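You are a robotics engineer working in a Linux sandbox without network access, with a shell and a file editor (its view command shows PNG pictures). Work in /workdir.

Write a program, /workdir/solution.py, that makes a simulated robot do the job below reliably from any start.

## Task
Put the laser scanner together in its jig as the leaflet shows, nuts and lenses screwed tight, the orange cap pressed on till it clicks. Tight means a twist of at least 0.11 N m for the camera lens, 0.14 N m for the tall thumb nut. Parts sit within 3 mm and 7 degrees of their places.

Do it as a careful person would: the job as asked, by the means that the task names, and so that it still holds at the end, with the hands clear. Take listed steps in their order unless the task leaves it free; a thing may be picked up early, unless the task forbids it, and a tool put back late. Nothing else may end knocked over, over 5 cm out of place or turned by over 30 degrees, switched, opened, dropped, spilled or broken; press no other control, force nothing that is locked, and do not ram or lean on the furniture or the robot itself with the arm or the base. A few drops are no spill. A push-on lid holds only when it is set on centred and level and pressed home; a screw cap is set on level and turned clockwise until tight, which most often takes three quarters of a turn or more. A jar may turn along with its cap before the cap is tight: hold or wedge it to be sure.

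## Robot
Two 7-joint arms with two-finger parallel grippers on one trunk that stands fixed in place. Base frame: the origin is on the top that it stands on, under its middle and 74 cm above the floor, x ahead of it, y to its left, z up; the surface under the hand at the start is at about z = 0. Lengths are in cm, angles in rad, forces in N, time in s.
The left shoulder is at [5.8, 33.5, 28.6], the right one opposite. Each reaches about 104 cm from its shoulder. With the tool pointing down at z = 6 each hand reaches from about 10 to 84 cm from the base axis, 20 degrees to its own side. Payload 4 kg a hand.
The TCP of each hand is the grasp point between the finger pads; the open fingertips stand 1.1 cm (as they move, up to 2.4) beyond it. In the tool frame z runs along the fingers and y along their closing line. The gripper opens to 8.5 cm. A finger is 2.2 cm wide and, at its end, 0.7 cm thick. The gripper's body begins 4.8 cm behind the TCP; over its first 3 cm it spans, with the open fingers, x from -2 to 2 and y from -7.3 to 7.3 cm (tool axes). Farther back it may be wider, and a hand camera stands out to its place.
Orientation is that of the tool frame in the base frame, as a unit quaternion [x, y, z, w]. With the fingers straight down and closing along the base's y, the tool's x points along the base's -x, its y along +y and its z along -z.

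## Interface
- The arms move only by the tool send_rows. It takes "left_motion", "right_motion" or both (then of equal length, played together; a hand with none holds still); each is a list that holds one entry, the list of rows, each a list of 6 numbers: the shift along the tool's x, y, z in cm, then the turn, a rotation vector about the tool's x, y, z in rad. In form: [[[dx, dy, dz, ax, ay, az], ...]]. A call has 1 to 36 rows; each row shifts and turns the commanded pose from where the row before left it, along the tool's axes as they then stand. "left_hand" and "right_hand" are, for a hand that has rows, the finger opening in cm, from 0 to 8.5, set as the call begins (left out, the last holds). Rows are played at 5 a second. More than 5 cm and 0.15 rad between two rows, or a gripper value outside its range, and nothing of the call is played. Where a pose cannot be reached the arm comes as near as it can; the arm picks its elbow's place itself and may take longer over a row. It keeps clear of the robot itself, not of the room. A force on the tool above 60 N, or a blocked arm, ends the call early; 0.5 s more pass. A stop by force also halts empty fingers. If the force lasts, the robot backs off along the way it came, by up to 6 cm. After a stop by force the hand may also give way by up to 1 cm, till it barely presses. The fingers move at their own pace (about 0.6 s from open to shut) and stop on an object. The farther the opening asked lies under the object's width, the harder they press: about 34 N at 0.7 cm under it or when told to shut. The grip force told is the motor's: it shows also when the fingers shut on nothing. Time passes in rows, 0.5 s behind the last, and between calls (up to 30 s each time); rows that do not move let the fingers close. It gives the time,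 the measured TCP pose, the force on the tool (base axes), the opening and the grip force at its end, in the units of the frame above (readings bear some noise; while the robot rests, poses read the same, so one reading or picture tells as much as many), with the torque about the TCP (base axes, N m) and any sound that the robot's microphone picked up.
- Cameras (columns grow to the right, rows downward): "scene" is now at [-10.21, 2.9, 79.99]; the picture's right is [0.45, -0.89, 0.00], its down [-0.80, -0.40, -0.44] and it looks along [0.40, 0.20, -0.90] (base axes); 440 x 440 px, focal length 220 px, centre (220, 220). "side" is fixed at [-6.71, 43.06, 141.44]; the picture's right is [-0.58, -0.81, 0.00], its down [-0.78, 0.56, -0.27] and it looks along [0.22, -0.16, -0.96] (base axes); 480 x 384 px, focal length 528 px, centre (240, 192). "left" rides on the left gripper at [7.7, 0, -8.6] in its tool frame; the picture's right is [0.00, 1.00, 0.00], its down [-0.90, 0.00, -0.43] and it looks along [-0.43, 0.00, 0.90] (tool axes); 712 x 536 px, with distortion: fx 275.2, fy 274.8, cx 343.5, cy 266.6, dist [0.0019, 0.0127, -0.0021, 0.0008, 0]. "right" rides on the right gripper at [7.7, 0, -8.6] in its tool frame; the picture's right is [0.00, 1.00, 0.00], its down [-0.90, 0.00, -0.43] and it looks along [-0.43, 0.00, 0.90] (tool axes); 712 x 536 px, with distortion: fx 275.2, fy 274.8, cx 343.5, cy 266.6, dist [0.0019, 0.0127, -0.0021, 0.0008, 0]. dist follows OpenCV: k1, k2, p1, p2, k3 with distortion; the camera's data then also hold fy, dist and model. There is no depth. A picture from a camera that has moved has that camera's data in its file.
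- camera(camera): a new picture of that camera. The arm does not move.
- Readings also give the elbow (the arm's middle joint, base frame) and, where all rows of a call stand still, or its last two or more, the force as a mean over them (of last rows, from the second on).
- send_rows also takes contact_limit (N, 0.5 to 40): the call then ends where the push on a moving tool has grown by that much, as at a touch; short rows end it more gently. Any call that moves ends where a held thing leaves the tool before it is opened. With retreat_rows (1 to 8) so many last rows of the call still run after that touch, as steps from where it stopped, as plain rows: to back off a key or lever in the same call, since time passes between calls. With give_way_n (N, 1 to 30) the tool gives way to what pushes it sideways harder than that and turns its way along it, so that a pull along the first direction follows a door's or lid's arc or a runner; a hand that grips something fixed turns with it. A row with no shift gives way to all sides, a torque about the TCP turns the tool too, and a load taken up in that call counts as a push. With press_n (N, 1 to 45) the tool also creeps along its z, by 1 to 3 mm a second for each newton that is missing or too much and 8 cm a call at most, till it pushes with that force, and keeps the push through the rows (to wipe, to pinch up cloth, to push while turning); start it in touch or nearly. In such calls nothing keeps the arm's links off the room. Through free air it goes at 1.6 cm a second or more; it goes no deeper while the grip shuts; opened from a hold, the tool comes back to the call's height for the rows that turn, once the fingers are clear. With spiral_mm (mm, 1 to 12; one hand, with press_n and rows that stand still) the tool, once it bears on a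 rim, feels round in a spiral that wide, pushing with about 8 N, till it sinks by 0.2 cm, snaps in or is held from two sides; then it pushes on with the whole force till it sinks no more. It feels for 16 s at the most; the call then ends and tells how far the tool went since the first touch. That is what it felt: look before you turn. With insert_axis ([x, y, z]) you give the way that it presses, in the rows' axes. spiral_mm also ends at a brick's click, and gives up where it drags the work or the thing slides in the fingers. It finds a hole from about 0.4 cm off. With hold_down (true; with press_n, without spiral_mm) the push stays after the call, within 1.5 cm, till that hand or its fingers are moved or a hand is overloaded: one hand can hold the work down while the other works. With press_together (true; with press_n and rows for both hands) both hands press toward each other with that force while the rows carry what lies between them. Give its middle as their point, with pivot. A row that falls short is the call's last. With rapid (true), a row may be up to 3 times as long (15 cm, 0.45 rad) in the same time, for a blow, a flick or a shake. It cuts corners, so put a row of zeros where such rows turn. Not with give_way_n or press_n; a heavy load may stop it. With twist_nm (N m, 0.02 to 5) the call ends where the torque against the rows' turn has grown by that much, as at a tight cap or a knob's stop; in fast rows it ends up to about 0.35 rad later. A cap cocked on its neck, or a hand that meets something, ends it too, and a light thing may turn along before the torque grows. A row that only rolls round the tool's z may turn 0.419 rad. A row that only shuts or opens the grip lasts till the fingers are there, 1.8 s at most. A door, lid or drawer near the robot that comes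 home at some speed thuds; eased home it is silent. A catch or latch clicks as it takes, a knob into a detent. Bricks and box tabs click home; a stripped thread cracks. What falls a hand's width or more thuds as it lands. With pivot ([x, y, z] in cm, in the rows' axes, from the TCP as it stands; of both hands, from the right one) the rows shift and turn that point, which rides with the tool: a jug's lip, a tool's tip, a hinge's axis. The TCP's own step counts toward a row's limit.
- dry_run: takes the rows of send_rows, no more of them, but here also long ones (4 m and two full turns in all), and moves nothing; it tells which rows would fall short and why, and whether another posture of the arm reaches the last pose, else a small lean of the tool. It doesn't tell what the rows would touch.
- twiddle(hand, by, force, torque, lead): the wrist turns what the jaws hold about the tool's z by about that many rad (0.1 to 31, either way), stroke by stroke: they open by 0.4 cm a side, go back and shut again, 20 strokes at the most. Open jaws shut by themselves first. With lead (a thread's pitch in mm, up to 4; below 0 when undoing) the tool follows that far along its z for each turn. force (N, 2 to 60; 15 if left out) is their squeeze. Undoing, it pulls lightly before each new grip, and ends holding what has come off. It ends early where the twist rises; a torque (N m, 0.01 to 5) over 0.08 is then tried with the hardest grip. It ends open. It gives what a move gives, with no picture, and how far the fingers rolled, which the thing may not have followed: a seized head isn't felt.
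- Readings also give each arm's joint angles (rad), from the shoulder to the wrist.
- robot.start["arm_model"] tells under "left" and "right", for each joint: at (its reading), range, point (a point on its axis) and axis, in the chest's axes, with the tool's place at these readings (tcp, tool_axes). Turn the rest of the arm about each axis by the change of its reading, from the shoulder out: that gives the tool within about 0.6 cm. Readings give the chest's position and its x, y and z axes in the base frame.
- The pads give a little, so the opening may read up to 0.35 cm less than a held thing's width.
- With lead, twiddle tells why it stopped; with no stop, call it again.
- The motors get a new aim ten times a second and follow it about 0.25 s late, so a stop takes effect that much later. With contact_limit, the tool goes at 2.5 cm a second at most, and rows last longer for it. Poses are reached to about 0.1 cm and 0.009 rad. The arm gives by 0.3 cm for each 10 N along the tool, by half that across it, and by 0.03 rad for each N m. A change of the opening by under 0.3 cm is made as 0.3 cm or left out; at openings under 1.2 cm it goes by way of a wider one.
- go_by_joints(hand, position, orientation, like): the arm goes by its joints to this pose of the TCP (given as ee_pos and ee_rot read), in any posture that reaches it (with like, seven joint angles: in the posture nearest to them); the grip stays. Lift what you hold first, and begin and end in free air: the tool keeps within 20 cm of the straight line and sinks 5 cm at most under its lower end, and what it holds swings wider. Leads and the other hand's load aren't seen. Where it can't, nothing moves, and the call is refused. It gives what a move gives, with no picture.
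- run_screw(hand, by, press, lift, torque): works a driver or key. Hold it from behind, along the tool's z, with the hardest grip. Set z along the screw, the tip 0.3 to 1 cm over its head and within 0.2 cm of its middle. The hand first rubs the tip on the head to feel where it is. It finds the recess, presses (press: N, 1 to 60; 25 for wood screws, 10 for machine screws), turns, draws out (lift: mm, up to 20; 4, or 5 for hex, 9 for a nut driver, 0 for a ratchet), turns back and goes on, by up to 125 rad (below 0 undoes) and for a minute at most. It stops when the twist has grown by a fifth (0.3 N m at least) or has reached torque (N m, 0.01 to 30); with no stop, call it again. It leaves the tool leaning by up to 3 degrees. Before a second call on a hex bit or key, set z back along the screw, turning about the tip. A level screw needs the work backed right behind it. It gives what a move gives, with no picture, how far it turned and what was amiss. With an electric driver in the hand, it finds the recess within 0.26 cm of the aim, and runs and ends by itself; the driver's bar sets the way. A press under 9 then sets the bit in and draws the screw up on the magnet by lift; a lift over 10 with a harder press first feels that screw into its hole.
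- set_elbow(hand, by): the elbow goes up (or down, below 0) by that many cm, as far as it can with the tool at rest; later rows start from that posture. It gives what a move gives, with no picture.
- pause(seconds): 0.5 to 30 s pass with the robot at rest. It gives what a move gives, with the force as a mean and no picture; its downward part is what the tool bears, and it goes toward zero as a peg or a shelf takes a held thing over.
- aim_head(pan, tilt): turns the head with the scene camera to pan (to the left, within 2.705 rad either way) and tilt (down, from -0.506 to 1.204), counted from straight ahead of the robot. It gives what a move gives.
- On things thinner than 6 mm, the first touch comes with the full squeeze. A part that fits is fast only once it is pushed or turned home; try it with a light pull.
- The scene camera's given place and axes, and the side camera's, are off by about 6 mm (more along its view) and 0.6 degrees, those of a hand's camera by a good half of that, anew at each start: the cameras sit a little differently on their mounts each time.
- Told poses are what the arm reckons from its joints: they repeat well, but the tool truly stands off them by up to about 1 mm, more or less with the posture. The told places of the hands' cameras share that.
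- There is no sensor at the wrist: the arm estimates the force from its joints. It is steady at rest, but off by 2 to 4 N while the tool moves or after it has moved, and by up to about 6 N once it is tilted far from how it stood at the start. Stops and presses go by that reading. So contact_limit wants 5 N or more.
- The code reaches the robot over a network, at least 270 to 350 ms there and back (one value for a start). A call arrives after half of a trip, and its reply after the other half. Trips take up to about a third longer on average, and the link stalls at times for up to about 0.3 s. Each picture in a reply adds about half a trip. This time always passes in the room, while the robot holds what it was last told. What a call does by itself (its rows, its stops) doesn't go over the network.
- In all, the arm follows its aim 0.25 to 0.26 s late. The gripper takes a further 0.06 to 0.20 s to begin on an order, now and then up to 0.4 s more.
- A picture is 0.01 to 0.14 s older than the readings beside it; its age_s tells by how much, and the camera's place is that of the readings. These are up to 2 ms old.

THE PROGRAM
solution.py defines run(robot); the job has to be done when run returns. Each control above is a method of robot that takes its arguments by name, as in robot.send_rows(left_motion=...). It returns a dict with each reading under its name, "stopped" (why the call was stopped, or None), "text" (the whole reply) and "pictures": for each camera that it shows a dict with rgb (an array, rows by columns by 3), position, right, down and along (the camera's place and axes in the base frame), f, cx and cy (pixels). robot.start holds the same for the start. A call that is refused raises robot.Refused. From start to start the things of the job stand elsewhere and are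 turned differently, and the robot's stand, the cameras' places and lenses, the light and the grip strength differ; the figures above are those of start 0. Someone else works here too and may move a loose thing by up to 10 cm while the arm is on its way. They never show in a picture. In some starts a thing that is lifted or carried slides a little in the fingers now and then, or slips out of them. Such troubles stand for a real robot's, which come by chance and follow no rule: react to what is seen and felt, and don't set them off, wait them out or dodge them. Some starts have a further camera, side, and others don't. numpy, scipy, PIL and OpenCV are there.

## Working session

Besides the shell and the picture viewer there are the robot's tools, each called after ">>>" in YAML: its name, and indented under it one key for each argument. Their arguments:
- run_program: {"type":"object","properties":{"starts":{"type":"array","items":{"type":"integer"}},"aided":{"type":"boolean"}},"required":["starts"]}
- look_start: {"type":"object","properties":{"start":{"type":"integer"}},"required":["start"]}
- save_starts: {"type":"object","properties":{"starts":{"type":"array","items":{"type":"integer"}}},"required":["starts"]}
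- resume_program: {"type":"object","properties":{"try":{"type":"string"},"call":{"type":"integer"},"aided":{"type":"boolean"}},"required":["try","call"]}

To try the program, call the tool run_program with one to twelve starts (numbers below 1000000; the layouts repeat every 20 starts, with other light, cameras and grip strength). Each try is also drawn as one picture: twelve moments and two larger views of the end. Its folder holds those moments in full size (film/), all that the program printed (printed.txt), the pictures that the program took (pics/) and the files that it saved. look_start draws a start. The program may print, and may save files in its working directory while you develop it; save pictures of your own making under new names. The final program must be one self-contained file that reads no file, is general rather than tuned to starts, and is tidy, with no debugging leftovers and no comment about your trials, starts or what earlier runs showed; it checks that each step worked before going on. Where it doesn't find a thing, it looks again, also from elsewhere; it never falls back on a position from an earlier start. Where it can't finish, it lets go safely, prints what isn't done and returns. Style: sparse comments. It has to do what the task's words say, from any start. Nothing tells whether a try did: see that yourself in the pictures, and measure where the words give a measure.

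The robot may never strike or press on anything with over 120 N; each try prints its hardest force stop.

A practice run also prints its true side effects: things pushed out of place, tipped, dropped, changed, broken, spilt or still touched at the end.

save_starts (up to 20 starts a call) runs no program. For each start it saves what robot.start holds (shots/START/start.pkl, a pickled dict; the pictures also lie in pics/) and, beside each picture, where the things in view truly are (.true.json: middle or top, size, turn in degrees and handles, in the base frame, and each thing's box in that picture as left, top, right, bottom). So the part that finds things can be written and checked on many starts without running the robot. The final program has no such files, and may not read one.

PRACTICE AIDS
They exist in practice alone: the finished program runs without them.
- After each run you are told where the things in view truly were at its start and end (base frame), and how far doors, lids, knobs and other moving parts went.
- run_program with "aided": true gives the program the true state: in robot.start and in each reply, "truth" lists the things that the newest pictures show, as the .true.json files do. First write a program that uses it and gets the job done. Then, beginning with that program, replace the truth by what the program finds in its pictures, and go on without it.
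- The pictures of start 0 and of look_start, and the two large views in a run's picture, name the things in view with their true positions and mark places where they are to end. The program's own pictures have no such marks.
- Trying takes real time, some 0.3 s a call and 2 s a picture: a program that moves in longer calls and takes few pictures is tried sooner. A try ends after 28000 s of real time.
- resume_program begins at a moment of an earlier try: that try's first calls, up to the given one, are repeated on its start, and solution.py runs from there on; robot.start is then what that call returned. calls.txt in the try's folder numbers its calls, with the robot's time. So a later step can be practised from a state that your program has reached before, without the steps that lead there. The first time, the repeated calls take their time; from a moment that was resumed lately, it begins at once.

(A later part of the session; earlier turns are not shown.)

```bash
cd /workdir && cat src/f_room.py src/g_plan.py
```

```text
# ---------------------------------------------------------------- the room

BALL = sphere(30)
MAST = np.array([[-1.0, 0, 0], [-10, 0, 80]])
PILLARS = {side: shoulder(side) * np.array([[1, 1, 0], [1, 1, 1]]) for side in SIDES}
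LEAFLET_WIDTH, LEAFLET_DEPTH, LEAFLET_HEIGHT, LEAFLET_LEAN = 42, 19.3, 26.5, 13.5


def to_segment(points, ends):
    way = ends[1] - ends[0]
    return norm(points - ends[0] - np.clip((points - ends[0]) @ way / (way @ way), 0, 1)[..., None] * way)


def hide_rod(view, ends, radius):
    view.hide(np.concatenate([end + radius * BALL for end in ends]))


class Room:
    """The table and the leaflet, from where the green mat shows. Walls stand at the far and the left edge."""
    XS, YS = np.arange(-15, 95), np.arange(-85, 115)

    def __init__(self, views):
        ground = column(np.transpose(grid(self.XS, self.YS)), 0).reshape(len(self.XS), -1, 3)
        seen = green = 0
        for view in views:
            index = view.index(view.project(ground))
            shown = view.clear[index] > 0
            seen, green = seen + shown, green + (shown & (ODDS[:2, view.codes[index]].max(0) > 0.4))
        self.bare = green > 0.6 * seen
        mat = cv2.morphologyEx(np.uint8(green > 0.15 * seen), cv2.MORPH_OPEN, np.ones((3, 3)))
        rows, columns = self.XS[mat.sum(1) > 20], self.YS[mat.sum(0) > 12]
        if len(rows) < 30 or len(columns) < 30:
            raise Setback("the table is not to be seen")
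        self.far, self.right, self.left = rows.max(), columns.min(), columns.max()

        covered = np.float32(np.where(mat, -1, seen > 0) * (self.YS >= self.right) * (self.YS <= self.left))
        pattern = np.pad(np.ones((7, LEAFLET_WIDTH + 1), np.float32), ((3, 0), (5, 5)), constant_values=-1)
        fit = cv2.filter2D(covered, -1, pattern, anchor=(pattern.shape[1] // 2, 3))
        fit[np.abs(self.XS - (self.far - LEAFLET_DEPTH - 1)) > 4] = -np.inf
        i, j = np.unravel_index(fit.argmax(), fit.shape)
        self.leaflet = np.array([self.XS[i] - 0.5, self.YS[j], 0])

    def mask(self, view):
        """Leave only the table in a view."""
        view.clear &= view.silhouette(np.transpose(grid([-2.0, self.far], [self.right - 1, self.left], [0, 9.0])))
        side = [(-0.5, 0), (LEAFLET_DEPTH + 1, 0), (LEAFLET_LEAN, LEAFLET_HEIGHT + 1)]
        view.hide(self.leaflet + [(x, b * (LEAFLET_WIDTH / 2 + 1), z) for x, z in side for b in BOTH])
        return view

    def is_bare(self, points):
        i, j = (np.clip(np.round(points[..., k] - axis[0]), 0, len(axis) - 1).astype(int) for k, axis in enumerate((self.XS, self.YS)))
        return self.bare[i, j]

    def distance(self, points):
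        """How far points are from the walls, the shelf over the table, the leaflet and the camera's mast."""
        x, y, z = np.moveaxis(points, -1, 0)
        ahead, aside = self.leaflet[0] - x, np.abs(y - self.leaflet[1])
        face = (ahead * LEAFLET_HEIGHT + z * LEAFLET_LEAN) / np.hypot(LEAFLET_HEIGHT, LEAFLET_LEAN)
        leaflet = np.maximum(np.maximum(face, z - LEAFLET_HEIGHT), aside - LEAFLET_WIDTH / 2)
        shelf = np.maximum(self.far - 33 - x, 0.9 * (60 - z + 0.45 * (self.far - x)))
        return np.min([self.far - 1.5 - x, self.left - 1.5 - y, leaflet, shelf, to_segment(points, MAST) - 5], 0)


# ---------------------------------------------------------------- moving the arms

def hand_balls(width):
    """Balls in the tool frame that cover the gripper: x, y, z and radius."""
    fingers = [(0, b * (width / 2 + 0.5), fingertip(width) - z, r) for b in BOTH for z, r in ((0.7, 1.3), (3.0, 1.8))]
    wide = [(x, b * y, z, r) for b in BOTH for x, y, z, r in ((0, 4.8, -5.5, 2.6), (5.8, 2.7, -14.8, 2.8))]
    return np.array(fingers + wide + [(0, 0, -10, 4.3), (8.1, 0, -9.9, 2.8), (-4.4, 0, -9.8, 2.6)])


@functools.lru_cache(None)
def hand_points(width):
    """Points on the fingers' ends, and coarser ones on the rest of the gripper."""
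    fine, coarse = [], []
    for number, (x0, x1, corners) in enumerate(gripper_pieces(width)):
        points, spacing = (fine, 0.45) if number in (0, 1, 4, 5) else (coarse, 1.1)
        for a, b in zip(corners, np.roll(corners, 1, 0)):
            for y, z in np.linspace(a, b, int(norm(b - a) / spacing) + 1, endpoint=False):
                points += [(x, y, z) for x in np.linspace(x0, x1, int((x1 - x0) / spacing) + 2)]
    fine = np.array(fine)
    return fine[fine[:, 2] > fingertip(width) - 3], np.array(coarse)


class Arm:
    """One arm. pose is that of its tool as the pictures have it; its readings fall short of that by bias."""
    GUARD = 20

    def __init__(self, robot, side):
        self.robot, self.side, self.mount, self.bias = robot, side, MOUNT.copy(), np.zeros(3)
        self.held = self.grip = self.parking = None
        self.stopped, self.heard, self.is_parked = "", "", False
        self.told, self.q, self.width = self.readings(robot.start)
        self.pose = self.told

    def readings(self, reply):
        turned, place, q, width = (reply[f"{self.side}_{name}"] for name in ("ee_rot", "ee_pos", "joint angles", "width"))
        return pose(Rotation.from_quat(turned).as_matrix(), place), np.array(q), width

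    def correct(self, T):
        self.pose, self.bias = T, (T - self.told)[:3, 3]

    def is_at(self, goal, leeway=0.45):
        distance, angle = gap(self.pose, goal)
        return not self.stopped and distance < leeway and angle < 0.035

    def call(self, control, goal=None, **arguments):
        """Run a control. The goal, where the readings bear it out, is known more finely than they are."""
        try:
            reply = getattr(self.robot, control)(**arguments)
        except self.robot.Refused as refusal:
            raise Setback(f"the {self.side} arm refused: {refusal}") from None
        self.told, self.q, self.width = self.readings(reply)
        self.heard += "".join(text for text in reply["text"].splitlines() if text.startswith("heard"))
        self.stopped = reply["stopped"] or ""
        self.pose = shift(*self.bias) @ self.told
        if goal is not None and self.is_at(goal, 0.2):
            self.pose = goal
        if self.held and ("left the" in self.stopped or self.width < self.grip.width / 2 - 0.3):
            raise Slip(f"the {self.held.kind.name} slipped out")
        return reply

    def rows(self, rows, goal=None, **options):
        return self.call("send_rows", goal, **{self.side + "_motion": [rows.tolist()]}, **options)

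    def move(self, target, step=3.0, touch=None):
        """Go straight to the target. With touch, stop at that force and tell whether it got there."""
        limit = touch or self.GUARD * int(target[2, 3] < self.pose[2, 3] - 0.3)
        for _ in range(2):
            path = np.r_[[self.pose], line(self.pose, target, max(step, gap(self.pose, target)[0] / 35))]
            steps = inv(path[:-1]) @ path[1:]
            self.rows(np.c_[steps[:, :3, 3], rotvec(steps)], target, **({"contact_limit": limit} if limit else {}))
            if self.stopped or self.is_at(target, 0.2):
                break
            limit = limit or self.GUARD
        if not touch and not self.is_at(target):
            raise Setback(f"the {self.side} arm fell short: {self.stopped}")
        return self.is_at(target)

    def swing(self, posture, target):
        """Go by the joints."""
        self.call("go_by_joints", target, hand=self.side, position=(target[:3, 3] - self.bias).tolist(),
                  orientation=Rotation.from_matrix(target[:3, :3]).as_quat().tolist(), like=posture.tolist())
        if not self.is_at(target):
            raise Setback(f"the {self.side} arm fell short: {self.stopped}")

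    def set_jaws(self, opening):
        self.rows(np.zeros((2, 6)), self.pose, **{self.side + "_hand": float(min(opening, 8.5))})

    def press(self, force, **options):
        """Push straight down."""
        down = (-self.pose[2, :3]).tolist()
        self.rows(np.zeros((7, 6)), press_n=force, **({"insert_axis": down} if down[2] < 0.995 else {}), **options)

    def twiddle(self, by, torque, pitch):
        """Turn what is between the jaws along its thread. Returns how far the fingers rolled."""
        reply = self.call("twiddle", hand=self.side, by=by, force=15, torque=torque, lead=float(np.copysign(10 * pitch, by)))
        return abs(reply.get("fingers rolled", 0))

    def balls(self, stance=None):
        """Balls that cover the arm, as it is or in another stance."""
        tool, q = stance or (self.pose, self.q)
        hand = hand_balls(8.5)
        return np.r_[column(limbs(self.side, q), 5.0), column(apply(tool, hand[:, :3]), hand[:, 3])]

    def hide(self, view, own):
        joints = forward(self.side, self.q)[[1, 3, 5, 7], :3, 3]
        for ends, radius in zip([PILLARS[self.side], *zip(joints, joints[1:])], (6, 6.5) if own else (6, 6.5, 6.5, 10)):
            hide_rod(view, ends, radius)


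# ---------------------------------------------------------------- planning

class Grip:
    """The tool poses, in a kind's frame, at which the pads close along the y of the axes on two opposite patches."""

    def __init__(self, name, width, span, z0, z1, axes=np.eye(4)):
        self.kind, self.width, self.axes = KINDS[name], width, axes
        leans = np.arange(-180, 180, 7.5) if self.kind.faces[0] < 1 else np.arange(-45, 46, 7.5)
        lean, across, depth = grid(np.radians(leans), np.arange(-3, 4) * 0.28, np.arange(-0.3, 1.5, 0.13))
        tip, middle = fingertip(width), self.axes @ shift(z=(z0 + z1 - self.kind.shape.height) / 2)
        tools = middle @ turn("y", lean) @ DOWN @ shift(across, 0, depth - tip)

        def on_pad(points):
            x, _, z = np.moveaxis(spread(inv(tools), points), -1, 0)
            return x, z, np.minimum(1.1 - np.abs(x), tip - z)

        u, v = grid(np.linspace(-span, span, 7 if span else 1), np.linspace(z0 - z1, z1 - z0, 17) / 2)
        x, z, bite = on_pad(apply(middle, np.c_[u, 0 * u, v]))
        extent = np.hypot(*[np.maximum(np.where(bite > 0.1, a, -9).max(1) - np.where(bite > 0.1, a, 9).min(1), 0) for a in (x, z)])
        wider = self.kind.hull[np.abs(self.kind.hull @ self.axes[:3, 1]) > width / 2 + 0.1]
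        enough = bite.max(1) > 0.08 if min(2 * span or 1, z1 - z0) < 0.35 else (extent > 0.45) & (bite.max(1) > 0.3)
        good = enough & (on_pad(wider)[2] < -0.2).all(1)
        self.tools, self.lean, self.across = tools[good], lean[good], across[good]
        self.cost = 0.6 / np.maximum(extent[good], 0.2) + 0.3 / bite.max(1)[good] + 0.15 * np.abs(self.across)
        self.tips = self.tools[:, 2, 3] - tip + self.kind.shape.height / 2
        self.turns = self.kind.alikes if self.kind.spin else turn("z", np.arange(24) * PI / 12)

    def rests(self):
        """The faces that the kind can be set down on with the jaws level, with the holds that allow it and their costs."""
        found = []
        for T in turn("y", np.arange(4) * PI / 2) @ inv(self.axes):
            face = raised(T, -apply(T, self.kind.skin[:, :3])[:, 2].min())
            tools = face @ self.tools
            cost = self.cost + 3 * self.overhang(tools) + tilt_of(tools @ DOWN) ** 2 + tilt_of(face)
            cost += finger_cost(raised(tools, np.minimum(self.overhang(tools), 0.55)), self.width, self.width + 1.4, FLAT)
            if face[2, 3] < 2.6:
                found.append((face, self.tools[np.isfinite(cost)], cost[np.isfinite(cost)]))
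        return found

    def overhang(self, tools):
        """By how much these tool poses have to be raised for the fingertips to clear the table."""
        return np.maximum(0.15 - spread(tools, hand_points(self.width + 1.4)[0])[..., 2].min(-1), 0)


def rank(T):
    """0 for upright, 1 for lying and 2 for upside down."""
    return round(tilt_of(T) / (PI / 2))


ENDWISE, TOP_TO_FOOT = turn("z", PI / 2), turn("x", PI / 2)
GRIPS = [
    Grip("shell", 5.8, 1.6, 0, 1.33), Grip("shell", 5.8, 1.6, 0, 1.33, turn("z", PI)), Grip("cover", 5.8, 1.6, 0, 2.2),
    Grip("card", 0.3, 1.6, 0.8, 2.5), Grip("card", 7.6, 0.15, 1.5, 2.5, ENDWISE), Grip("card", 2.5, 1.6, 1.1, 1.4, TOP_TO_FOOT),
    Grip("battery", 1.0, 1.6, 0.4, 2.5), Grip("battery", 7.0, 0.5, 0, 2.5, ENDWISE), Grip("battery", 2.5, 1.6, 0.75, 1.75, TOP_TO_FOOT),
    Grip("laser", 1.22, 0, 2.55, 4.2), Grip("laser", 1.8, 0, 0, 2.55), Grip("camera", 3.0, 1.5, 0, 2.55),
    Grip("nut", 2.2, 0, 1.15, 2.3), Grip("ring", 4.2, 0, 0, 0.9), Grip("cap", 2.1, 0, 0, 1.4), Grip("lens", 2.8, 0, 0.82, 3.3),
    *[Grip(name, height, 0.4, height / 2 - 0.4, height / 2 + 0.4, TOP_TO_FOOT)
      for name in ("laser", "camera", "nut", "cap", "lens") for height in [SHAPES[name].height]]]

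# Thread length and pitch, the torque to ask for, and how high over the part's foot the fingers sweep clear.
Thread = namedtuple("Thread", "length pitch torque tips")
THREADS = {"nut": Thread(0.7, 0.1, 0.26, 1.25), "lens": Thread(0.35, 0.125, 0.24, 2.1)}

Move = namedtuple("Move", "cost arm grip hold pick play outcome")
Stance = namedtuple("Stance", "tool q")
RELEASE, STANDOFF = 0.8, 6.0
FLAT = Relief([])


def finger_cost(tools, width, opening, relief):
    """The cost of how near the gripper comes to the things; infinite where it would touch them."""
    cost, index = np.full(len(tools), np.inf), np.flatnonzero(tools[:, 2, 2] < -0.5)
    (shut, _), (wide, body) = hand_points(width), hand_points(min(opening, 8.5))
    fingers = np.r_[shut, wide]
    for points, margin, least in ((shut[shut[:, 2] > fingertip(width) - 0.01], 0.2, 0.09), (fingers, 0.2, 0.09), (body, 0.6, 0.5)):
        if len(index):
            over = np.concatenate([relief.over(spread(part, points), margin).min(-1)
                                   for part in np.array_split(tools[index], len(index) // 500 + 1)])
            cost[index] = np.where(over > least, 0.06 / np.clip(over, 0.01, 0.4) if points is not body else
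                                   cost[index] + 0.5 / np.clip(over, 0.01, 2), np.inf)
            index = index[over > least]
    for margin in (0.4, 0.8) if len(index) else ():
        cost[index] += 0.35 * (relief.over(spread(tools[index], fingers[::3]), margin).min(-1) < 0.05)
    return cost


class Planner:
    """Works out postures, ways and grasps among the things that are known."""

    def __init__(self, arms):
        self.arms, self.room, self.fixed, self.placed, self.loose = arms, None, [], [], []

    def things(self, *without):
        return [thing for thing in self.fixed + self.placed + self.loose if thing not in without]

    def other(self, arm):
        return next(other for other in self.arms if other is not arm)

    def clearance(self, arm, q, tools, hand, obstacles):
        """How far postures, with the hand's balls, keep from the room, the table, the pillars and the obstacles."""
        points = np.concatenate([limbs(arm.side, q), apply(tools, hand[:, :3])], 1)
        count = points.shape[1] - len(hand)
        distance = np.minimum(self.room.distance(points), to_segment(points, PILLARS[self.other(arm).side]) - 5)
        distance[:, 6:] = np.minimum(distance[:, 6:], to_segment(points[:, 6:], PILLARS[arm.side]) - 6)
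        distance[:, :count] = np.minimum(distance[:, :count], points[:, :count, 2] - 3)
        for *centre, radius in obstacles:
            distance = np.minimum(distance, norm(points - centre) - radius - 2)
        return (distance - np.r_[np.full(count, 4.8), hand[:, 3]]).min(1)

    def postures(self, arm, tools, width, obstacles=None):
        """For each row of tool poses the best postures of one swivel, and their cost. The other arm counts as parked."""
        if obstacles is None:
            obstacles = self.other(arm).balls(self.other(arm).parking)
        best, cost = np.zeros(tools.shape[:2] + (7,)), np.full(len(tools), np.inf)
        for swivel in (0, 0.35, -0.35, 0.7, -0.7):
            index = np.flatnonzero(cost > 0.6 + abs(swivel))
            q = inverse(arm.side, tools[index], swivel)
            good = (slack(q) > 0).all(1) & (np.ptp(q, axis=1).max(-1) < 1.5)
            index, q = index[good], q[good]
            if len(index):
                free = self.clearance(arm, q.reshape(-1, 7), tools[index].reshape(-1, 4, 4), hand_balls(width), obstacles).reshape(len(q), -1)
                new = (1.2 * abs(swivel) + 2 * np.maximum(0.3 - slack(q), 0) + 0.05 * q[..., 6] ** 2 + 0.25 * np.maximum(5 - free, 0)
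                       + 3 * np.maximum(0.3 - np.abs(q[..., 5]), 0) * np.abs(q[..., 4]) + np.where(free > 0.8, 0, np.inf)).max(1)
                better = new < cost[index]
                best[index[better]], cost[index[better]] = q[better], new[better]
        return best, cost

    def accesses(self, arm, tools, width):
        """Postures and costs for tool poses that are also to be left backwards and upwards."""
        q, cost = self.postures(arm, np.stack([tools, tools @ shift(z=-STANDOFF), raised(tools, STANDOFF / 2),
                                               raised(tools, STANDOFF + 1)], 1), width)
        return q[:, 0], cost

    def route(self, arm, goal):
        """Straight up, over by the joints, straight down. Returns the stances from the first top to the last."""
        relief, obstacles, hand = Relief(self.things()), self.other(arm).balls(), hand_balls(arm.width)
        points = np.concatenate(hand_points(round(arm.width, 1)))[::3]
        if arm.held:
            load = apply(arm.held.T, arm.held.kind.hull)
            points, hand = np.r_[points, load], np.r_[hand, column(load[::8], 0.5)]

        def margins(q, tools):
            return self.clearance(arm, q, tools, hand, obstacles), relief.over(spread(tools, points), 1.6).min(-1), slack(q)

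        nodes, lifts = [], []
        for tool, q in Stance(arm.pose, arm.q), goal:
            tools = raised(tool, np.arange(0, 25, 1.5))
            q = np.r_[[q], follow(arm.side, q, tools[1:])]
            room, over, ease = margins(q, tools)
            safe = np.cumprod((room > min(0.5, room[0] - 0.2)) & (ease > min(-0.04, ease[0] - 0.02))) * (over > 2.3)
            index = np.flatnonzero(safe)[::2]
            nodes += map(Stance, tools[index], q[index])
            lifts.append(index * 1.5)
        starts, ends = np.arange(len(lifts[0])), len(lifts[0]) + np.arange(len(lifts[1]))
        verdicts = {}
        for scatter in (0, 0.25, 0.5, 0.9) if len(starts) and len(ends) else ():
            if scatter:
                a, b = (np.array([nodes[i].q for i in RNG.choice(group, 300)]) for group in (starts, ends))
                q = a + (b - a) * RNG.uniform(-0.5, 1.5, (300, 1)).clip(0, 1) + RNG.normal(0, scatter, (300, 7)) * [1, 0.5, 1, 1, 1, 1, 1]
                tools = forward(arm.side, q)[7]
                room, over, ease = margins(q, tools)
                good = (room > 2.5) & (over > 3) & (ease > 0.05) & (tools[:, 2, 2] < -0.3)
                nodes += list(map(Stance, tools[good], q[good]))[:50]
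            q = np.array([node.q for node in nodes])
            graph = np.zeros((len(q) + 2,) * 2)
            graph[2:, 2:] = 1 + 3 * np.abs(q[:, None] - q).max(-1) + norm(q[:, None] - q)
            graph[0, 2 + starts], graph[2 + ends, 1] = 0.1 + 0.15 * lifts[0], 0.1 + 0.15 * lifts[1]
            for _ in range(120):
                for (i, j), free in verdicts.items():
                    graph[2 + i, 2 + j] *= free
                before, way = dijkstra(graph, indices=0, return_predecessors=True)[1], []
                while before[way[0] + 2 if way else 1] > 0:
                    way.insert(0, before[way[0] + 2 if way else 1] - 2)
                for i, j in set(zip(way, way[1:])) - set(verdicts):
                    path = np.linspace(q[i], q[j], 4 + int(15 * np.abs(q[j] - q[i]).max()))
                    room, over, _ = margins(path, forward(arm.side, path)[7])
                    verdicts[i, j] = over.min() > 2 and room.min() > min(2, room[0] - 0.2, room[-1] - 0.2)
                if not way:
                    break
                if all(verdicts[leg] for leg in zip(way, way[1:])):
                    legs = np.concatenate([np.linspace(q[i], q[j], int(np.abs(q[j] - q[i])[:6].max() / 1.2) + 2)[1:]
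                                           for i, j in zip(way, way[1:])])[:-1]
                    return [nodes[way[0]], *map(Stance, forward(arm.side, legs)[7], legs), nodes[way[-1]]]
        raise Setback(f"there is no free way for the {arm.side} arm")

    def parking(self, arm):
        """A stance at the arm's own side of the table."""
        x, y, z, yaw = grid([14, 22, 30, 36], np.arange(36, 70, 4), [22, 28], PI + np.arange(-3, 4) * 0.5)
        tools = flat(x, y * SIDES[arm.side], z, yaw) @ DOWN
        q, cost = self.postures(arm, tools[:, None], 8.5, [])
        best = (cost - 0.06 * np.minimum(y, 56) + 0.01 * x).argmin()
        return Stance(tools[best], q[best, 0])

    def vantage(self, arm, aim, eyes, yaw=None):
        """The cost and the stances of one tool orientation that put the camera at these places around the aim."""
        yaws, pitch, roll, scale = grid(np.arange(16) * PI / 8, [0, 0.3, -0.3, 0.55, -0.55], [0, 0.3, -0.3, 0.55, -0.55], [1, 1.3])
        R = (turn("z", yaws) @ DOWN @ turn("y", pitch) @ turn("x", roll))[:, None, :3, :3]
        offsets = scale[:, None, None] * np.multiply(eyes, [1, 1, -1]) - MOUNT[:3, 3]
        tools = pose(R, aim + (R @ offsets[..., None])[..., 0])
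        q, cost = self.postures(arm, tools, 8.5)
        over = Relief(self.things()).over(spread(tools.reshape(-1, 4, 4), np.concatenate(hand_points(8.5))[::4]), 1.6)
        cost[(over.reshape(len(R), -1).min(1) < 2.5) | (tools[..., 2, 3].min(1) < 8.5)] = np.inf
        cost += 0.25 * np.abs(q[:, 0] - arm.q).max(1) + 1.5 * np.hypot(pitch, roll) + 4 * (scale - 1) + RNG.uniform(0, 0.15, len(R))
        best = (cost + (0 if yaw is None else 2 * np.abs(wrap(yaws - yaw)))).argmin()
        return cost[best], list(map(Stance, tools[best], q[best]))

    def reaches(self, arms, grip, holds, frames, opening, relief):
        """For each arm the costs and postures of the holds (rows) on a thing in each of the frames (columns)."""
        tools = frames @ holds[:, None]
        fingers = finger_cost(tools.reshape(-1, 4, 4), grip.width, opening, relief).reshape(tools.shape[:2])
        leans = np.unique(holds[:, :3, 2].round(3) + 0, axis=0, return_inverse=True)[1].ravel()
        rows, columns = np.nonzero(np.isfinite(fingers))
        _, sample, group = np.unique(leans[rows] * len(frames) + columns, return_index=True, return_inverse=True)
        for arm in arms:
            q, cost = np.zeros(fingers.shape + (7,)), fingers.copy()
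            postures, strain = self.accesses(arm, tools[rows[sample], columns[sample]], opening)
            q[rows, columns] = postures[group]
            cost[rows, columns] += (strain + RNG.uniform(0, 0.1, len(strain)))[group]
            yield cost, Stance(tools, q)

    def seatings(self, kind, seat):
        """For each grip and arm the holds with which the kind can be put in its seat, and their costs."""
        relief, found = Relief(self.fixed + self.placed), []
        for grip in (grip for grip in GRIPS if grip.kind is kind):
            fit = np.abs(grip.lean) < (0.95 if grip.width > 7.5 else 0.55)
            if kind.name in (*THREADS, "cap"):
                fit = (grip.lean == 0) & (grip.across == 0) & (grip.tips > (THREADS[kind.name].tips if kind.name in THREADS else 0.4))
            holds, cost = grip.tools[fit], (grip.cost + 2 * np.abs(grip.lean) + 0.5 * np.abs(grip.across) + 1.5 * (grip.width > 6))[fit]
            frames = seat @ grip.turns[grip.turns[:, 2, 2] > 0][::1 if kind.spin else 2]
            for arm, (strain, _) in zip(self.arms, self.reaches(self.arms, grip, holds, frames, grip.width + RELEASE, relief)):
                total = cost + strain.min(1)
                if np.isfinite(total).any():
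                    found.append((grip, [arm], holds[np.isfinite(total)], total[np.isfinite(total)]))
        return found

    def picks(self, thing, grip, arms, holds, costs, play, relief):
        """For each arm and lean the best move that picks the thing up with one of the holds."""
        frames, moves = thing.T @ grip.turns, {}
        if not thing.kind.spin:
            frames = thing.T @ turn("z", np.arctan2(thing.T[2, 1], thing.T[2, 0])) @ grip.turns
            frames = frames[np.abs(frames[:, 2, 1]) < 0.3]
        for arm, (strain, picks) in zip(arms, self.reaches(arms, grip, holds, frames, grip.width + play, relief)):
            total = costs[:, None] + strain + tilt_of(picks.tool @ DOWN) ** 2 + np.abs(frames[:, 2, 1])
            total += 3 * (frames[:, :3, 2] @ thing.T[:3, 2] < 0) + 0.3 * arm.is_parked
            for row in np.argsort(total.min(1))[:np.isfinite(total).any(1).sum()]:
                best = row, total[row].argmin()
                moves.setdefault((arm, *holds[row, :3, 2].round(3)),
                                 Move(total[best], arm, grip, holds[row], Stance(picks.tool[best], picks.q[best]), play, None))
        return list(moves.values())

    def spot(self, arm, grip, hold, face, start, relief, takers):
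        """The cost and stance of the best place in the open to set a thing down, within the takers' reach."""
        room, count = self.room, 2500
        goals = flat(RNG.uniform(10, room.far - 20, count), RNG.uniform(room.right + 9, room.left - 12, count), 0,
                     RNG.uniform(-PI, PI, count)) @ face
        hull = spread(goals, grip.kind.hull[::3]) * [1, 1, 0]
        crowding = sum(relief.over(hull, margin).min(-1) < -0.05 for margin in (1.6, 3.0, 5.0))
        ranges = [norm((goals[:, :3, 3] - shoulder(taker.side))[:, :2]) for taker in takers]
        cost = (0.7 * crowding + 0.015 * norm(goals[:, :3, 3] - start) + 0.15 * np.abs(np.clip(goals[:, 0, 3], 24, room.far - 32) - goals[:, 0, 3])
                + 0.15 * np.maximum(np.abs(np.array(ranges) - 52) - 10, 0).min(0))
        index = np.argsort(cost)
        index = index[((crowding < 3) & room.is_bare(hull).all(-1))[index]][:250]
        tools = raised(goals[index] @ hold, grip.overhang((face @ hold)[None])[0])
        q, strain = self.accesses(arm, tools, grip.width + 1.4)
        cost = cost[index] + strain + finger_cost(tools, grip.width, grip.width + 1.4, relief)
        if not np.isfinite(cost).any():
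            return np.inf, None
        return cost.min(), Stance(tools[cost.argmin()], q[cost.argmin()])

    def detours(self, thing, relief, play, takers, worst):
        """Moves that set the thing down in the open, on a face of that rank or better."""
        moves = []
        for grip in (grip for grip in GRIPS if grip.kind is thing.kind):
            for face, holds, costs in grip.rests:
                if rank(face) <= min(worst, rank(thing.T)):
                    moves += [(move, face) for move in self.picks(thing, grip, self.arms, holds, costs, play, relief)]
        for move, face in sorted(moves, key=lambda pair: pair[0].cost)[:6]:
            _, stance = self.spot(move.arm, move.grip, move.hold, face, thing.place, relief, takers)
            if stance:
                yield move._replace(outcome=stance)

    def plan(self, thing, seat):
        """The first move on the way to the seat: straight there, or by way of the table."""
        relief, seatings = Relief(self.things(thing)), self.seatings(thing.kind, seat)
        takers = [arms[0] for _, arms, _, _ in seatings]

        def first(thing, stops, play):
            if not stops:
                moves = [move for way in seatings for move in self.picks(thing, *way, play, relief)]
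                return min(moves, key=lambda move: move.cost, default=None)
            for move in self.detours(thing, relief, play, takers, stops - 1):
                if first(Thing(thing.kind, FLAT.rested(thing.kind, (move.outcome.tool @ inv(move.hold))[None])[0]), stops - 1, 1.4):
                    return move

        for stops, play in ((0, 1.4), (0, 0.8), (1, 1.4), (1, 0.8), (2, 1.4), (2, 0.8), (3, 0.8)) if seatings else ():
            move = first(thing, stops, play)
            if move:
                return move

    def clearing(self, thing):
        """A neighbour that may be in the thing's way, and a move that takes it into the open."""
        def spacing(other):
            return other.kind.shape.distance(apply(inv(other.T) @ thing.T, thing.kind.hull)).min()

        for other in sorted((other for other in self.loose if other is not thing and spacing(other) < 4), key=spacing):
            for move in self.detours(other, Relief(self.things(other)), 0.8, self.arms, 2):
                return other, move
        raise Setback(f"the {thing.kind.name} can't be got at")
```

```bash
cd /workdir && cat src/e_vision.py
```

```text
# ---------------------------------------------------------------- pictures

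def lookup(image, u, v, mode=cv2.INTER_LINEAR):
    return cv2.remap(image, np.float32(u), np.float32(v), mode)


def colour_odds():
    """For each colour code, the log likelihood of each colour against that of a pixel at large."""
    a, b, light = grid(*[1.5 * np.sinh((np.arange(56) - 27.5) / 6.2)] * 2, 3.85 + np.arange(32) / 10)
    density = []
    for a0, b0, slant, length, width, level, scatter in COLOURS.values():
        z = (a - a0 + 1j * (b - b0)) * np.exp(-1j * slant)
        chroma = (1 + ((z.real / length) ** 2 + (z.imag / width) ** 2) / 4) ** -3 / (length * width)
        density.append(chroma * (1 + ((light - level) / scatter) ** 2 / 8) ** -4.5 / scatter)
    anything = 0.3 * density[0] + 0.15 * density[1] + 0.35 * density[2] + 0.2 * np.mean(density, 0) + 2e-4
    return np.float32(np.log(np.array(density) / anything))


ODDS = colour_odds()


def colour_codes(rgb):
    """Code the pixels by colour, with the green mat as the measure of light and cast."""
    r, g, b = sample = np.float32(rgb[:rgb.shape[0] * 2 // 3:4, ::4]).reshape(-1, 3).T
    mat = (g > 1.1 * r) & (g < 1.9 * r) & (g > b) & (g > 60) & (g < 250)
    gain = MAT_RGB / np.median(sample[:, mat], 1) if mat.mean() > 0.03 else np.ones(3)
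    r, g, b = np.moveaxis(np.float32(rgb) * np.float32(gain), -1, 0)
    burnt = (rgb[..., 1] > 251) & (rgb[..., 0] > 225)
    total = r + g + b + 45
    i, j = (np.clip(np.arcsinh(np.where(burnt, white, 100 * (c - g) / total) / 1.5) * 6.2 + 28, 0, 55).astype(np.int32)
            for c, white in zip((r, b), COLOURS["white"]))
    return (i * 56 + j) * 32 + np.clip(np.log(total) * 10 - 38, 0, 31).astype(np.int32)


class View:
    """A picture without distortion. Its camera is at carrier @ mount; calibration refines mount in place."""

    def __init__(self, picture, mount=None, width=None):
        self.f = np.array([picture["f"], picture.get("fy", picture["f"])])
        self.centre = np.array([picture["cx"], picture["cy"]])
        self.rgb = np.ascontiguousarray(picture["rgb"])
        self.clear = np.ones(self.rgb.shape[:2], np.uint8)
        if picture.get("dist") is not None:
            K = np.r_[np.c_[np.diag(self.f), self.centre], [UP]]
            self.rgb, self.clear = (cv2.undistort(a, K, np.asarray(picture["dist"], float)) for a in (self.rgb, self.clear))
        axes = Rotation.from_matrix(np.transpose([picture[k] for k in ("right", "down", "along")])).as_matrix()
        self.mount = np.eye(4) if mount is None else mount
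        self.carrier = pose(axes, picture["position"]) @ (np.eye(4) if mount is None else inv(MOUNT))
        if width is not None:
            for x0, x1, corners in gripper_pieces(width)[:9]:
                self.hide(apply(self.carrier, np.array([(x, y, z) for x in (x0, x1) for y, z in corners])))
        self.clear = cv2.erode(self.clear, np.ones((9, 9), np.uint8), borderValue=0)
        self.codes = colour_codes(self.rgb)

    def silhouette(self, points):
        """The pixels of the convex body with these corners."""
        seen = apply(inv(self.camera), points)
        before, behind = seen[seen[:, 2] > 1], seen[seen[:, 2] <= 1, None]
        cuts = behind + (before - behind) * (1 - behind[..., 2:]) / (before - behind)[..., 2:]
        mask = np.zeros_like(self.clear)
        if len(before):
            corners = np.int32(np.round(self.pixels(np.r_[before, cuts.reshape(-1, 3)])))
            cv2.fillConvexPoly(mask, cv2.convexHull(corners), 1)
        return mask

    def hide(self, points):
        self.clear[self.silhouette(points) > 0] = 0

    @property
    def camera(self):
        return self.carrier @ self.mount

    def pixels(self, seen):
        return seen[..., :2] / np.maximum(seen[..., 2:], 0.5) * self.f + self.centre

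    def project(self, points):
        return self.pixels(apply(inv(self.camera), points))

    def index(self, uv):
        return tuple(np.moveaxis(np.clip(uv[..., ::-1] + 0.5, 0, np.array(self.clear.shape) - 1).astype(int), -1, 0))

    def shows(self, uv):
        return self.clear[self.index(uv)] > 0

    def rays(self, uv):
        return unit(column((uv - self.centre) / self.f, 1.0)) @ self.camera[:3, :3].T

    def explained(self, things):
        """For each pixel, how well it has a colour that the things put there or close by."""
        rows = [np.zeros((0, 4))]
        for thing in things:
            seen, skin = inv(self.camera) @ thing.T, thing.kind.skin
            if self.shows(self.pixels(apply(seen, thing.kind.hull))).any():
                facing = np.sum((inv(seen)[:3, 3] - skin[:, :3]) * skin[:, 3:6], 1) > 0
                rows.append(np.c_[apply(seen, skin[facing, :3]), thing.kind.paint[facing]])
        rows = np.concatenate(rows)
        rows = rows[np.argsort(-rows[:, 2])]
        i, j = self.index(self.pixels(rows[:, :3]))
        paint = np.zeros(np.array(self.codes.shape) // 3 + 1, np.uint8)
        paint[i // 3, j // 3] = rows[:, 3]
        odds = np.zeros(self.codes.shape, np.float32)
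        for colour in np.unique(paint)[1:]:
            near = cv2.dilate(np.uint8(paint == colour), np.ones((3, 3))).repeat(3, 0).repeat(3, 1)
            where = near[:odds.shape[0], :odds.shape[1]] > 0
            odds[where] = np.maximum(odds[where], ODDS[colour, self.codes[where]] + 1)
        return odds


class EdgeMatch:
    """The steps in colour found across the visible edges of a shape in one view."""

    def __init__(self, view, shape, T, reach, others=()):
        self.view, self.shape = view, shape
        seen = inv(view.camera) @ T
        self.eye = inv(seen)[:3, 3]
        edges = shape.edges(self.eye)
        uv = view.pixels(apply(seen, edges[:, :3]))
        tangent = view.pixels(apply(seen, edges[:, :3] + 0.01 * edges[:, 3:])) - uv
        index = np.flatnonzero(view.shows(uv))
        for other, U in [(shape, T), *others]:
            points = apply(inv(U) @ T, edges[index, :3])
            index = index[~other.blocks(points, unit((inv(U) @ view.camera)[:3, 3] - points))]
        self.index, self.points, self.uv = index, edges[index, :3], uv[index]
        along = unit(tangent[index])
        self.normal = along[:, ::-1] * [-1, 1]
        self.scale = view.f[0] / np.maximum(apply(seen, self.points)[:, 2], 1)
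        self.length = np.minimum(norm(tangent[index]) * 100 * shape.spacing / 3, 1)
        self.offsets = self.strengths = np.zeros((len(index), 1))
        if len(index):
            n = int(2 * reach * np.median(self.scale)) + 7
            at = self.uv[:, None] + np.arange(-n, n + 1)[:, None] * 0.5 * self.normal[:, None]
            colours = sum(np.float32(lookup(view.rgb, *np.moveaxis(at + k * along[:, None], -1, 0))) for k in (-1.2, 0, 1.2))
            colours = np.sqrt(colours / 3 + 12)
            step = norm(colours[:, 4:] + colours[:, 3:-1] - colours[:, 1:-3] - colours[:, :-4]) / 2
            a, b, c = step[:, :-2], step[:, 1:-1], step[:, 2:]
            peak = (b >= a) & (b > c) & view.shows(at[:, 3:-3])
            self.offsets = 0.5 * (np.arange(3 - n, n - 2) + peak * 0.5 * (a - c) / np.minimum(a - 2 * b + c, -1e-6))
            self.strengths = peak * b * b / (b * b + 0.25)

    def moved(self, seen, points=None):
        """How many pixels the edges lie across from where they were matched."""
        uv = self.view.pixels(apply(seen, self.points if points is None else points))
        return np.sum((uv - self.uv) * self.normal, -1)

    def targets(self, now, tolerance):
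        """For each edge point the likeliest step, and its weight."""
        sigma = np.maximum(tolerance * self.scale, 0.7)[:, None]
        weights = self.strengths * np.exp(-0.5 * ((self.offsets - now[:, None]) / sigma) ** 2)
        best = np.arange(len(now)), weights.argmax(1)
        return self.offsets[best], weights[best] * self.length


def solve_edges(matches, seen, sigma, spent, reach):
    """The parameters x at which the poses seen(x), one for each match, put the edges on their steps.

    spent + x is held near zero, with the standard deviations sigma.
    """
    x = np.zeros(len(sigma))
    probes = np.r_[[x], 1e-3 * np.eye(len(x))]
    for tolerance in np.geomspace(reach / 1.5, 0.03, 6):
        H, g = np.diag(sigma ** -2.0), -(spent + x) * sigma ** -2.0
        for match, T in zip(matches, seen(x + probes)):
            now = match.moved(T)
            target, weight = match.targets(now[0], tolerance)
            J = (now[1:] - now[0]) * 1e3
            H, g = H + J * weight @ J.T, g + J * weight @ (target - now[0])
        x = x + np.linalg.solve(H, g)
    return x


# ---------------------------------------------------------------- finding things

class Evidence:
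    """How much more each pixel of a view looks like a kind's colours than like what is known to be there."""

    def __init__(self, view, kind, known, allowed):
        self.view, self.kind, self.allowed = view, kind, allowed
        explained = view.explained([thing for thing in known if not thing.kind.name.endswith("board")])
        colours, self.layer = np.unique(kind.colour, return_inverse=True)
        mat = ODDS[:2].max(0)
        odds = [2 * mat if c == 0 else np.maximum(3 * ODDS[c], -2 * np.exp(mat)) if kind.name.endswith("board") else ODDS[c]
                for c in colours]
        self.maps = np.int8([np.tanh((row.take(view.codes) - explained) / 2 + 0.15) * 120 for row in odds]) | 1
        self.maps *= (view.clear > 0) & ((explained == 0) | bool(kind.leans))
        K = np.r_[np.c_[np.diag(view.f), view.centre + 0.5], [UP]]
        self.matrix = np.float32(K @ inv(view.camera)[:3])

    def score(self, T, every=1, bare=True):
        """For each pose the evidence under its bare points, and the share of it that is in sight."""
        T = np.float32(T)
        eye = (np.float32(self.view.camera[:3, 3]) - T[:, :3, 3])[:, None] @ T[:, :3, :3]
        weights = self.kind.weights[(eye[:, 0] @ np.float32(EYES.T)).argmax(1), ::every]
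        x, y, z = np.moveaxis(spread(self.matrix @ T, self.kind.points[::every]), -1, 0)
        _, rows, columns = self.maps.shape
        z = np.maximum(z, 0.01)
        u, v = np.clip(x / z, 0, columns - 1).astype(np.int32), np.clip(y / z, 0, rows - 1).astype(np.int32)
        values = self.maps.take((np.int32(self.layer[::every] * rows) + v) * columns + u) * bare
        return np.array([np.sum(weights * values, 1) * every / 120, np.sum(weights * (values != 0), 1) / (weights.sum(1) + 1e-6)])

    def guesses(self, n, relief):
        """Poses at rest that put some point of the kind on some pixel of that point's colour."""
        kind = self.kind
        likely = np.maximum(self.maps[:, ::2, ::2] / np.float32(120), 0) ** 3
        likely[0] *= kind.colour.min() > 0
        eye, rays = self.view.camera[:3, 3], self.view.rays(2.0 * np.transpose(grid(*map(np.arange, likely.shape[1:])))[:, ::-1])
        ground = eye + rays * (eye[2] - 2) / np.maximum(-rays[:, 2:], 0.01)
        likely *= self.allowed(ground).reshape(likely.shape[1:])
        likely /= np.sqrt(likely.sum((1, 2), keepdims=True) + 20)
        layer, pixel = np.divmod(draw(likely.ravel() + 1e-9, n), len(rays))
        T, rays = kind.orientations(n), rays[pixel]
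        odds = kind.weights[((-rays[:, None] @ T[:, :3, :3])[:, 0] @ EYES.T).argmax(1)] + 1e-6
        point = kind.points[(odds * (self.layer == layer[:, None]) * RNG.random(odds.shape)).argmax(1)]
        offset = (T[:, :3, :3] @ point[..., None])[..., 0]
        T[:, 2, 3] = kind.shape.height / 2 + 0.4
        for _ in range(2):
            reach = (T[:, 2, 3] + offset[:, 2] - eye[2]) / np.minimum(rays[:, 2], -0.1)
            T[:, :2, 3] = (eye + reach[:, None] * rays - offset)[:, :2]
            T = relief.rested(kind, T)
        return T


def distinct(kind, T, scores, places, turns):
    """The best poses at so many places, with up to so many different turns at each."""
    kept, order = [], np.argsort(-scores)
    while len(order) and places:
        here = norm(T[order, :3, 3] - T[order[0], :3, 3]) < 1.2 + kind.shape.radius / 3
        local, order, places = order[here], order[~here], places - 1
        for _ in range(turns):
            if len(local):
                kept.append(local[0])
                local = local[kind.gap(T[local], T[local[0]])[1] > 0.4]
    return T[kept]


FREE, LEVEL = np.array([0.4, 0.4, 0.4, 0.3, 0.3, 0.3]), np.array([0.5, 0.5, 0.005, 1e-4, 1e-4, 0.3])


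def refine(things, views, others=(), sigma=FREE, reaches=(0.35, 0.18, 0.08), axes=np.eye(3)):
    """Fit things as one body to the edges in the views, with sigma along the axes.

    Returns the motion that does it, and the lengths of their edges borne out and in sight.
    """
    frame, motion, spent, pairs = pose(axes, things[0].place), np.eye(4), np.zeros(6), []
    for thing in things:
        hull = apply(thing.T, thing.kind.hull)
        near = [other for other in [*things, *others] if other is not thing
                and other.kind.shape.distance(apply(inv(other.T), hull[::4])).min() < 3]
        pairs += [(view, thing, near) for view in views if view.shows(view.project(hull)).any()]

    def after(step):
        return frame @ nudge(np.eye(4), spent + step) @ inv(frame)

    for reach in reaches:
        matches = [EdgeMatch(view, thing.kind.shape, motion @ thing.T, reach,
                             [(other.kind.shape, motion @ other.T if other in things else other.T) for other in near])
                   for view, thing, near in pairs]
        bodies = [(inv(view.camera), thing.T) for view, thing, _ in pairs]
        step = solve_edges(matches, lambda x: [A @ M @ T for M in [after(x)] for A, T in bodies], sigma, spent, reach)
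        motion, spent = after(step), spent + step
    support = [(match.targets(match.moved(A @ motion @ T), 0.03)[1].sum(), match.length.sum())
               for match, (A, T) in zip(matches, bodies)]
    return motion, np.sum(support + [(0, 5)], 0)


def pad_offset(view):
    """The shift of the camera that puts the light sides of the open pads where the picture has them."""
    shifts = np.transpose(grid(np.arange(-1, 1, 0.06), np.arange(-1, 1, 0.06), np.arange(-1.3, 1.3, 0.1)))
    y, z = grid(np.ravel([[4.33 * b, 4.47 * b, 4.88 * b, 5.02 * b] for b in BOTH]), [-2.7, -2.46, -1.6, -0.8, 0])
    uv = view.pixels(apply(inv(view.mount), np.c_[1.1 + 0 * y, y, z] - shifts[:, None]))
    light = np.log(9 + lookup(np.float32(view.rgb[..., 1]), uv[..., 0], uv[..., 1])).reshape(-1, 2, 4, 5)
    inside = light[:, :, 1:3, 1:]
    steps = [inside[:, :, 0] - light[:, :, 0, 1:], inside[:, :, 1] - light[:, :, 3, 1:], inside[..., 0] - light[:, :, 1:3, 0]]
    return shifts[sum(np.minimum(step.mean(-1), 0.5 + step.mean(-1) / 5).min(1) for step in steps).argmax()]


def calibrate(jig, views, mounts):
    """Fit the jig and the hand cameras' mounts together, to the jig's edges and those of the open pads."""
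    sigma = np.array([0.5, 0.5, 0.05] + [0.3, 0.3, 0.4, 0.006, 0.006, 0.006] * len(mounts))
    columns, spent = {id(mount): slice(3 + 6 * i, 9 + 6 * i) for i, mount in enumerate(mounts)}, 0 * sigma
    for mount in mounts:
        offsets = [pad_offset(view) for view in views if view.mount is mount][:3]
        spent[columns[id(mount)]][:3] = offset = np.median(offsets or [np.zeros(3)], 0)
        mount[:3, 3] += offset
    unmasked = list(map(copy.copy, views))
    for view in unmasked:
        view.clear = np.ones_like(view.clear)

    def seen(x):
        T = jig.T @ flat(x[:, 0], x[:, 1], 0, x[:, 2])
        tools = [inv(nudge(view.mount, x[:, columns[id(view.mount)]])) for view in views]
        return [tool @ inv(view.carrier) @ T for tool, view in zip(tools, views)] + tools

    for reach in (0.8, 0.5, 0.3, 0.12, 0.08):
        matches = [EdgeMatch(view, jig.kind.shape, jig.T, reach) for view in views]
        matches += [EdgeMatch(view, PADS, view.carrier, 0.03) for view in unmasked]
        step = solve_edges(matches, seen, sigma, spent, reach)
        jig.T, spent = jig.T @ flat(step[0], step[1], 0, step[2]), spent + step
        for mount in mounts:
            mount[:] = nudge(mount, step[columns[id(mount)]])


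class Judge:
    """Rates poses of a kind by the colours and edges in some views.

    A loose thing has to rest on what is known, and to account for the pixels better than that does.
    """

    def __init__(self, kind, views, known, allowed=lambda places: places[:, 2] < np.inf, loose=True):
        self.kind, self.views, self.known, self.allowed = kind, views, known, allowed
        self.relief = Relief(known if kind.leans and loose else [])
        self.evidence = [Evidence(view, kind, known if loose else [], allowed) for view in views]
        self.leeway = 1.6 * (kind.leans and not any("board" in thing.kind.name for thing in known)) if loose else np.inf

    def score(self, T, every=1):
        bare = self.relief.over(spread(T, self.kind.points[::every]), 0.2) > -0.1
        total, sight = sum(evidence.score(T, every, bare) for evidence in self.evidence)
        hull = spread(T, self.kind.hull)
        amiss = np.maximum(-self.relief.over(hull, -0.4).min(-1), self.relief.over(hull, 0.2).min(-1) - self.leeway)
        return total / (sight + 1) - 0.4 * np.maximum(amiss - 0.2, 0) - 10 * ~self.allowed(T[:, :3, 3])

    def fit(self, T, *how):
        """The thing at the best pose near T, with its merit."""
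        motion, (borne, length) = refine([Thing(self.kind, T)], self.views, self.known, *how)
        T = motion @ T
        colour = max(self.score(T[None])[0], 0)
        return Thing(self.kind, T, colour ** 0.4 * borne / length * (length / 100) ** 0.15 * self.kind.odds(T))


def climb(judge, T, reaches, places, turns):
    """Shake poses about, keeping those whose colours fit best."""
    kind, scores = judge.kind, judge.score(T, 4)
    levers = np.array([norm(np.delete(kind.hull, k, 1)).max() for k in range(3)])
    for stage, reach in enumerate(reaches):
        T = distinct(kind, T, scores, places * max(4 - stage // 2, 1), turns + 3)
        steps = RNG.normal(size=(min(1800 // len(T), 50), len(T), 6)) * reach * np.r_[1, 1, 0.4, 1 / levers]
        steps *= (RNG.random(steps.shape) < 0.6) * [1, 1, 1, kind.leans > 0, kind.leans > 0, 1]
        steps[0] = 0
        steps[..., 3:] = (T[:, :3, :3] @ steps[..., 3:, None])[..., 0]
        tries = nudge(np.tile(T, (len(steps), 1, 1)), steps.reshape(-1, 6))
        tries[len(T)::5] = judge.relief.rested(kind, kind.levelled(tries[len(T)::5]))
        scores = judge.score(tries, 3 if reach > 0.16 else 1).reshape(len(steps), -1)
        T, scores = tries[scores.argmax(0) * len(T) + np.arange(len(T))], scores.max(0)
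    good = scores > 0.2 * max(scores.max(), 0)
    return list(distinct(kind, T[good], scores[good], places, turns))


def settle(judge, start):
    """Fits near a pose: a free one, and one that rests on a face."""
    kind, found = judge.kind, []
    if kind.leans:
        found.append(judge.fit(start))
        start = found[0].T
        if np.ptp(judge.relief.over(apply(start, kind.hull) * [1, 1, 0], 0.2)) < 0.1 and not judge.leeway:
            found[0].merit *= 0.85
    level = min((judge.relief.rested(kind, kind.levelled(start[None]), margin)[0] for margin in (-0.4, 0)),
                key=lambda T: gap(T, start)[0])
    if gap(level, start)[1] < 0.4 and not judge.leeway:
        found.append(judge.fit(level, LEVEL, (0.35, 0.18, 0.08) if kind.leans else (1.2, 0.5, 0.15)))
        found[-1].merit *= 1.08
    return found


def search(kind, views, known, allowed, places, turns, hints=()):
    """Look for a kind by its colours, then by its edges. Returns candidates with their merits."""
    judge = Judge(kind, views, known, allowed)
    T = np.concatenate([e.guesses((2000 + 1000 * places) // len(views), judge.relief) for e in judge.evidence])
    starts = climb(judge, T, np.geomspace(0.3 + kind.shape.radius / 6, 0.08, 12), places, turns)
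    if not kind.leans:
        starts = [T @ turn("z", k * PI / 2) for T in starts for k in range(4)]
    if kind.spin == 4:
        starts += [T @ turn("z", PI / 4) for T in starts[::turns]]
    found = [thing for T in starts + [T for T in hints if allowed(T[None, :3, 3])[0]] for thing in settle(judge, T)]
    for _ in range(2) if found and kind.leans and kind.shape.radius > 5 else ():
        best = max(found, key=lambda thing: thing.merit).T
        for T in climb(judge, best @ turn("z", [0, PI]), np.geomspace(0.7, 0.08, 8), 1, 2):
            found += settle(judge, T)
    return found


def overlap(a, b):
    return min(p.kind.shape.distance(apply(inv(p.T) @ q.T, 0.9 * q.kind.hull)).min() for p, q in ((a, b), (b, a))) < -0.1


def find(names, views, known, allowed, hints=(), least=0.2):
    """Find the named things, letting them vie for the places."""
    hints = [*hints, *[Thing(KINDS[name], board.T @ T) for board in known if board.kind.name == "casing board"
                       for name, T in HOLDERS.items()]]
    candidates = []
    for kind in map(KINDS.get, dict.fromkeys(names)):
        starts = [hint.T for hint in hints if hint.kind is kind]
        candidates += search(kind, views, known, allowed, names.count(kind.name) + 3, 4 if kind.leans else 1, starts)
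    found, names = [], list(names)
    for thing in sorted(candidates, key=lambda thing: -thing.merit):
        if thing.merit > least and thing.kind.name in names and not any(
                overlap(thing, other) or norm(thing.place - other.place) < 1.8 for other in found):
            found.append(thing)
            names.remove(thing.kind.name)
    return found
```

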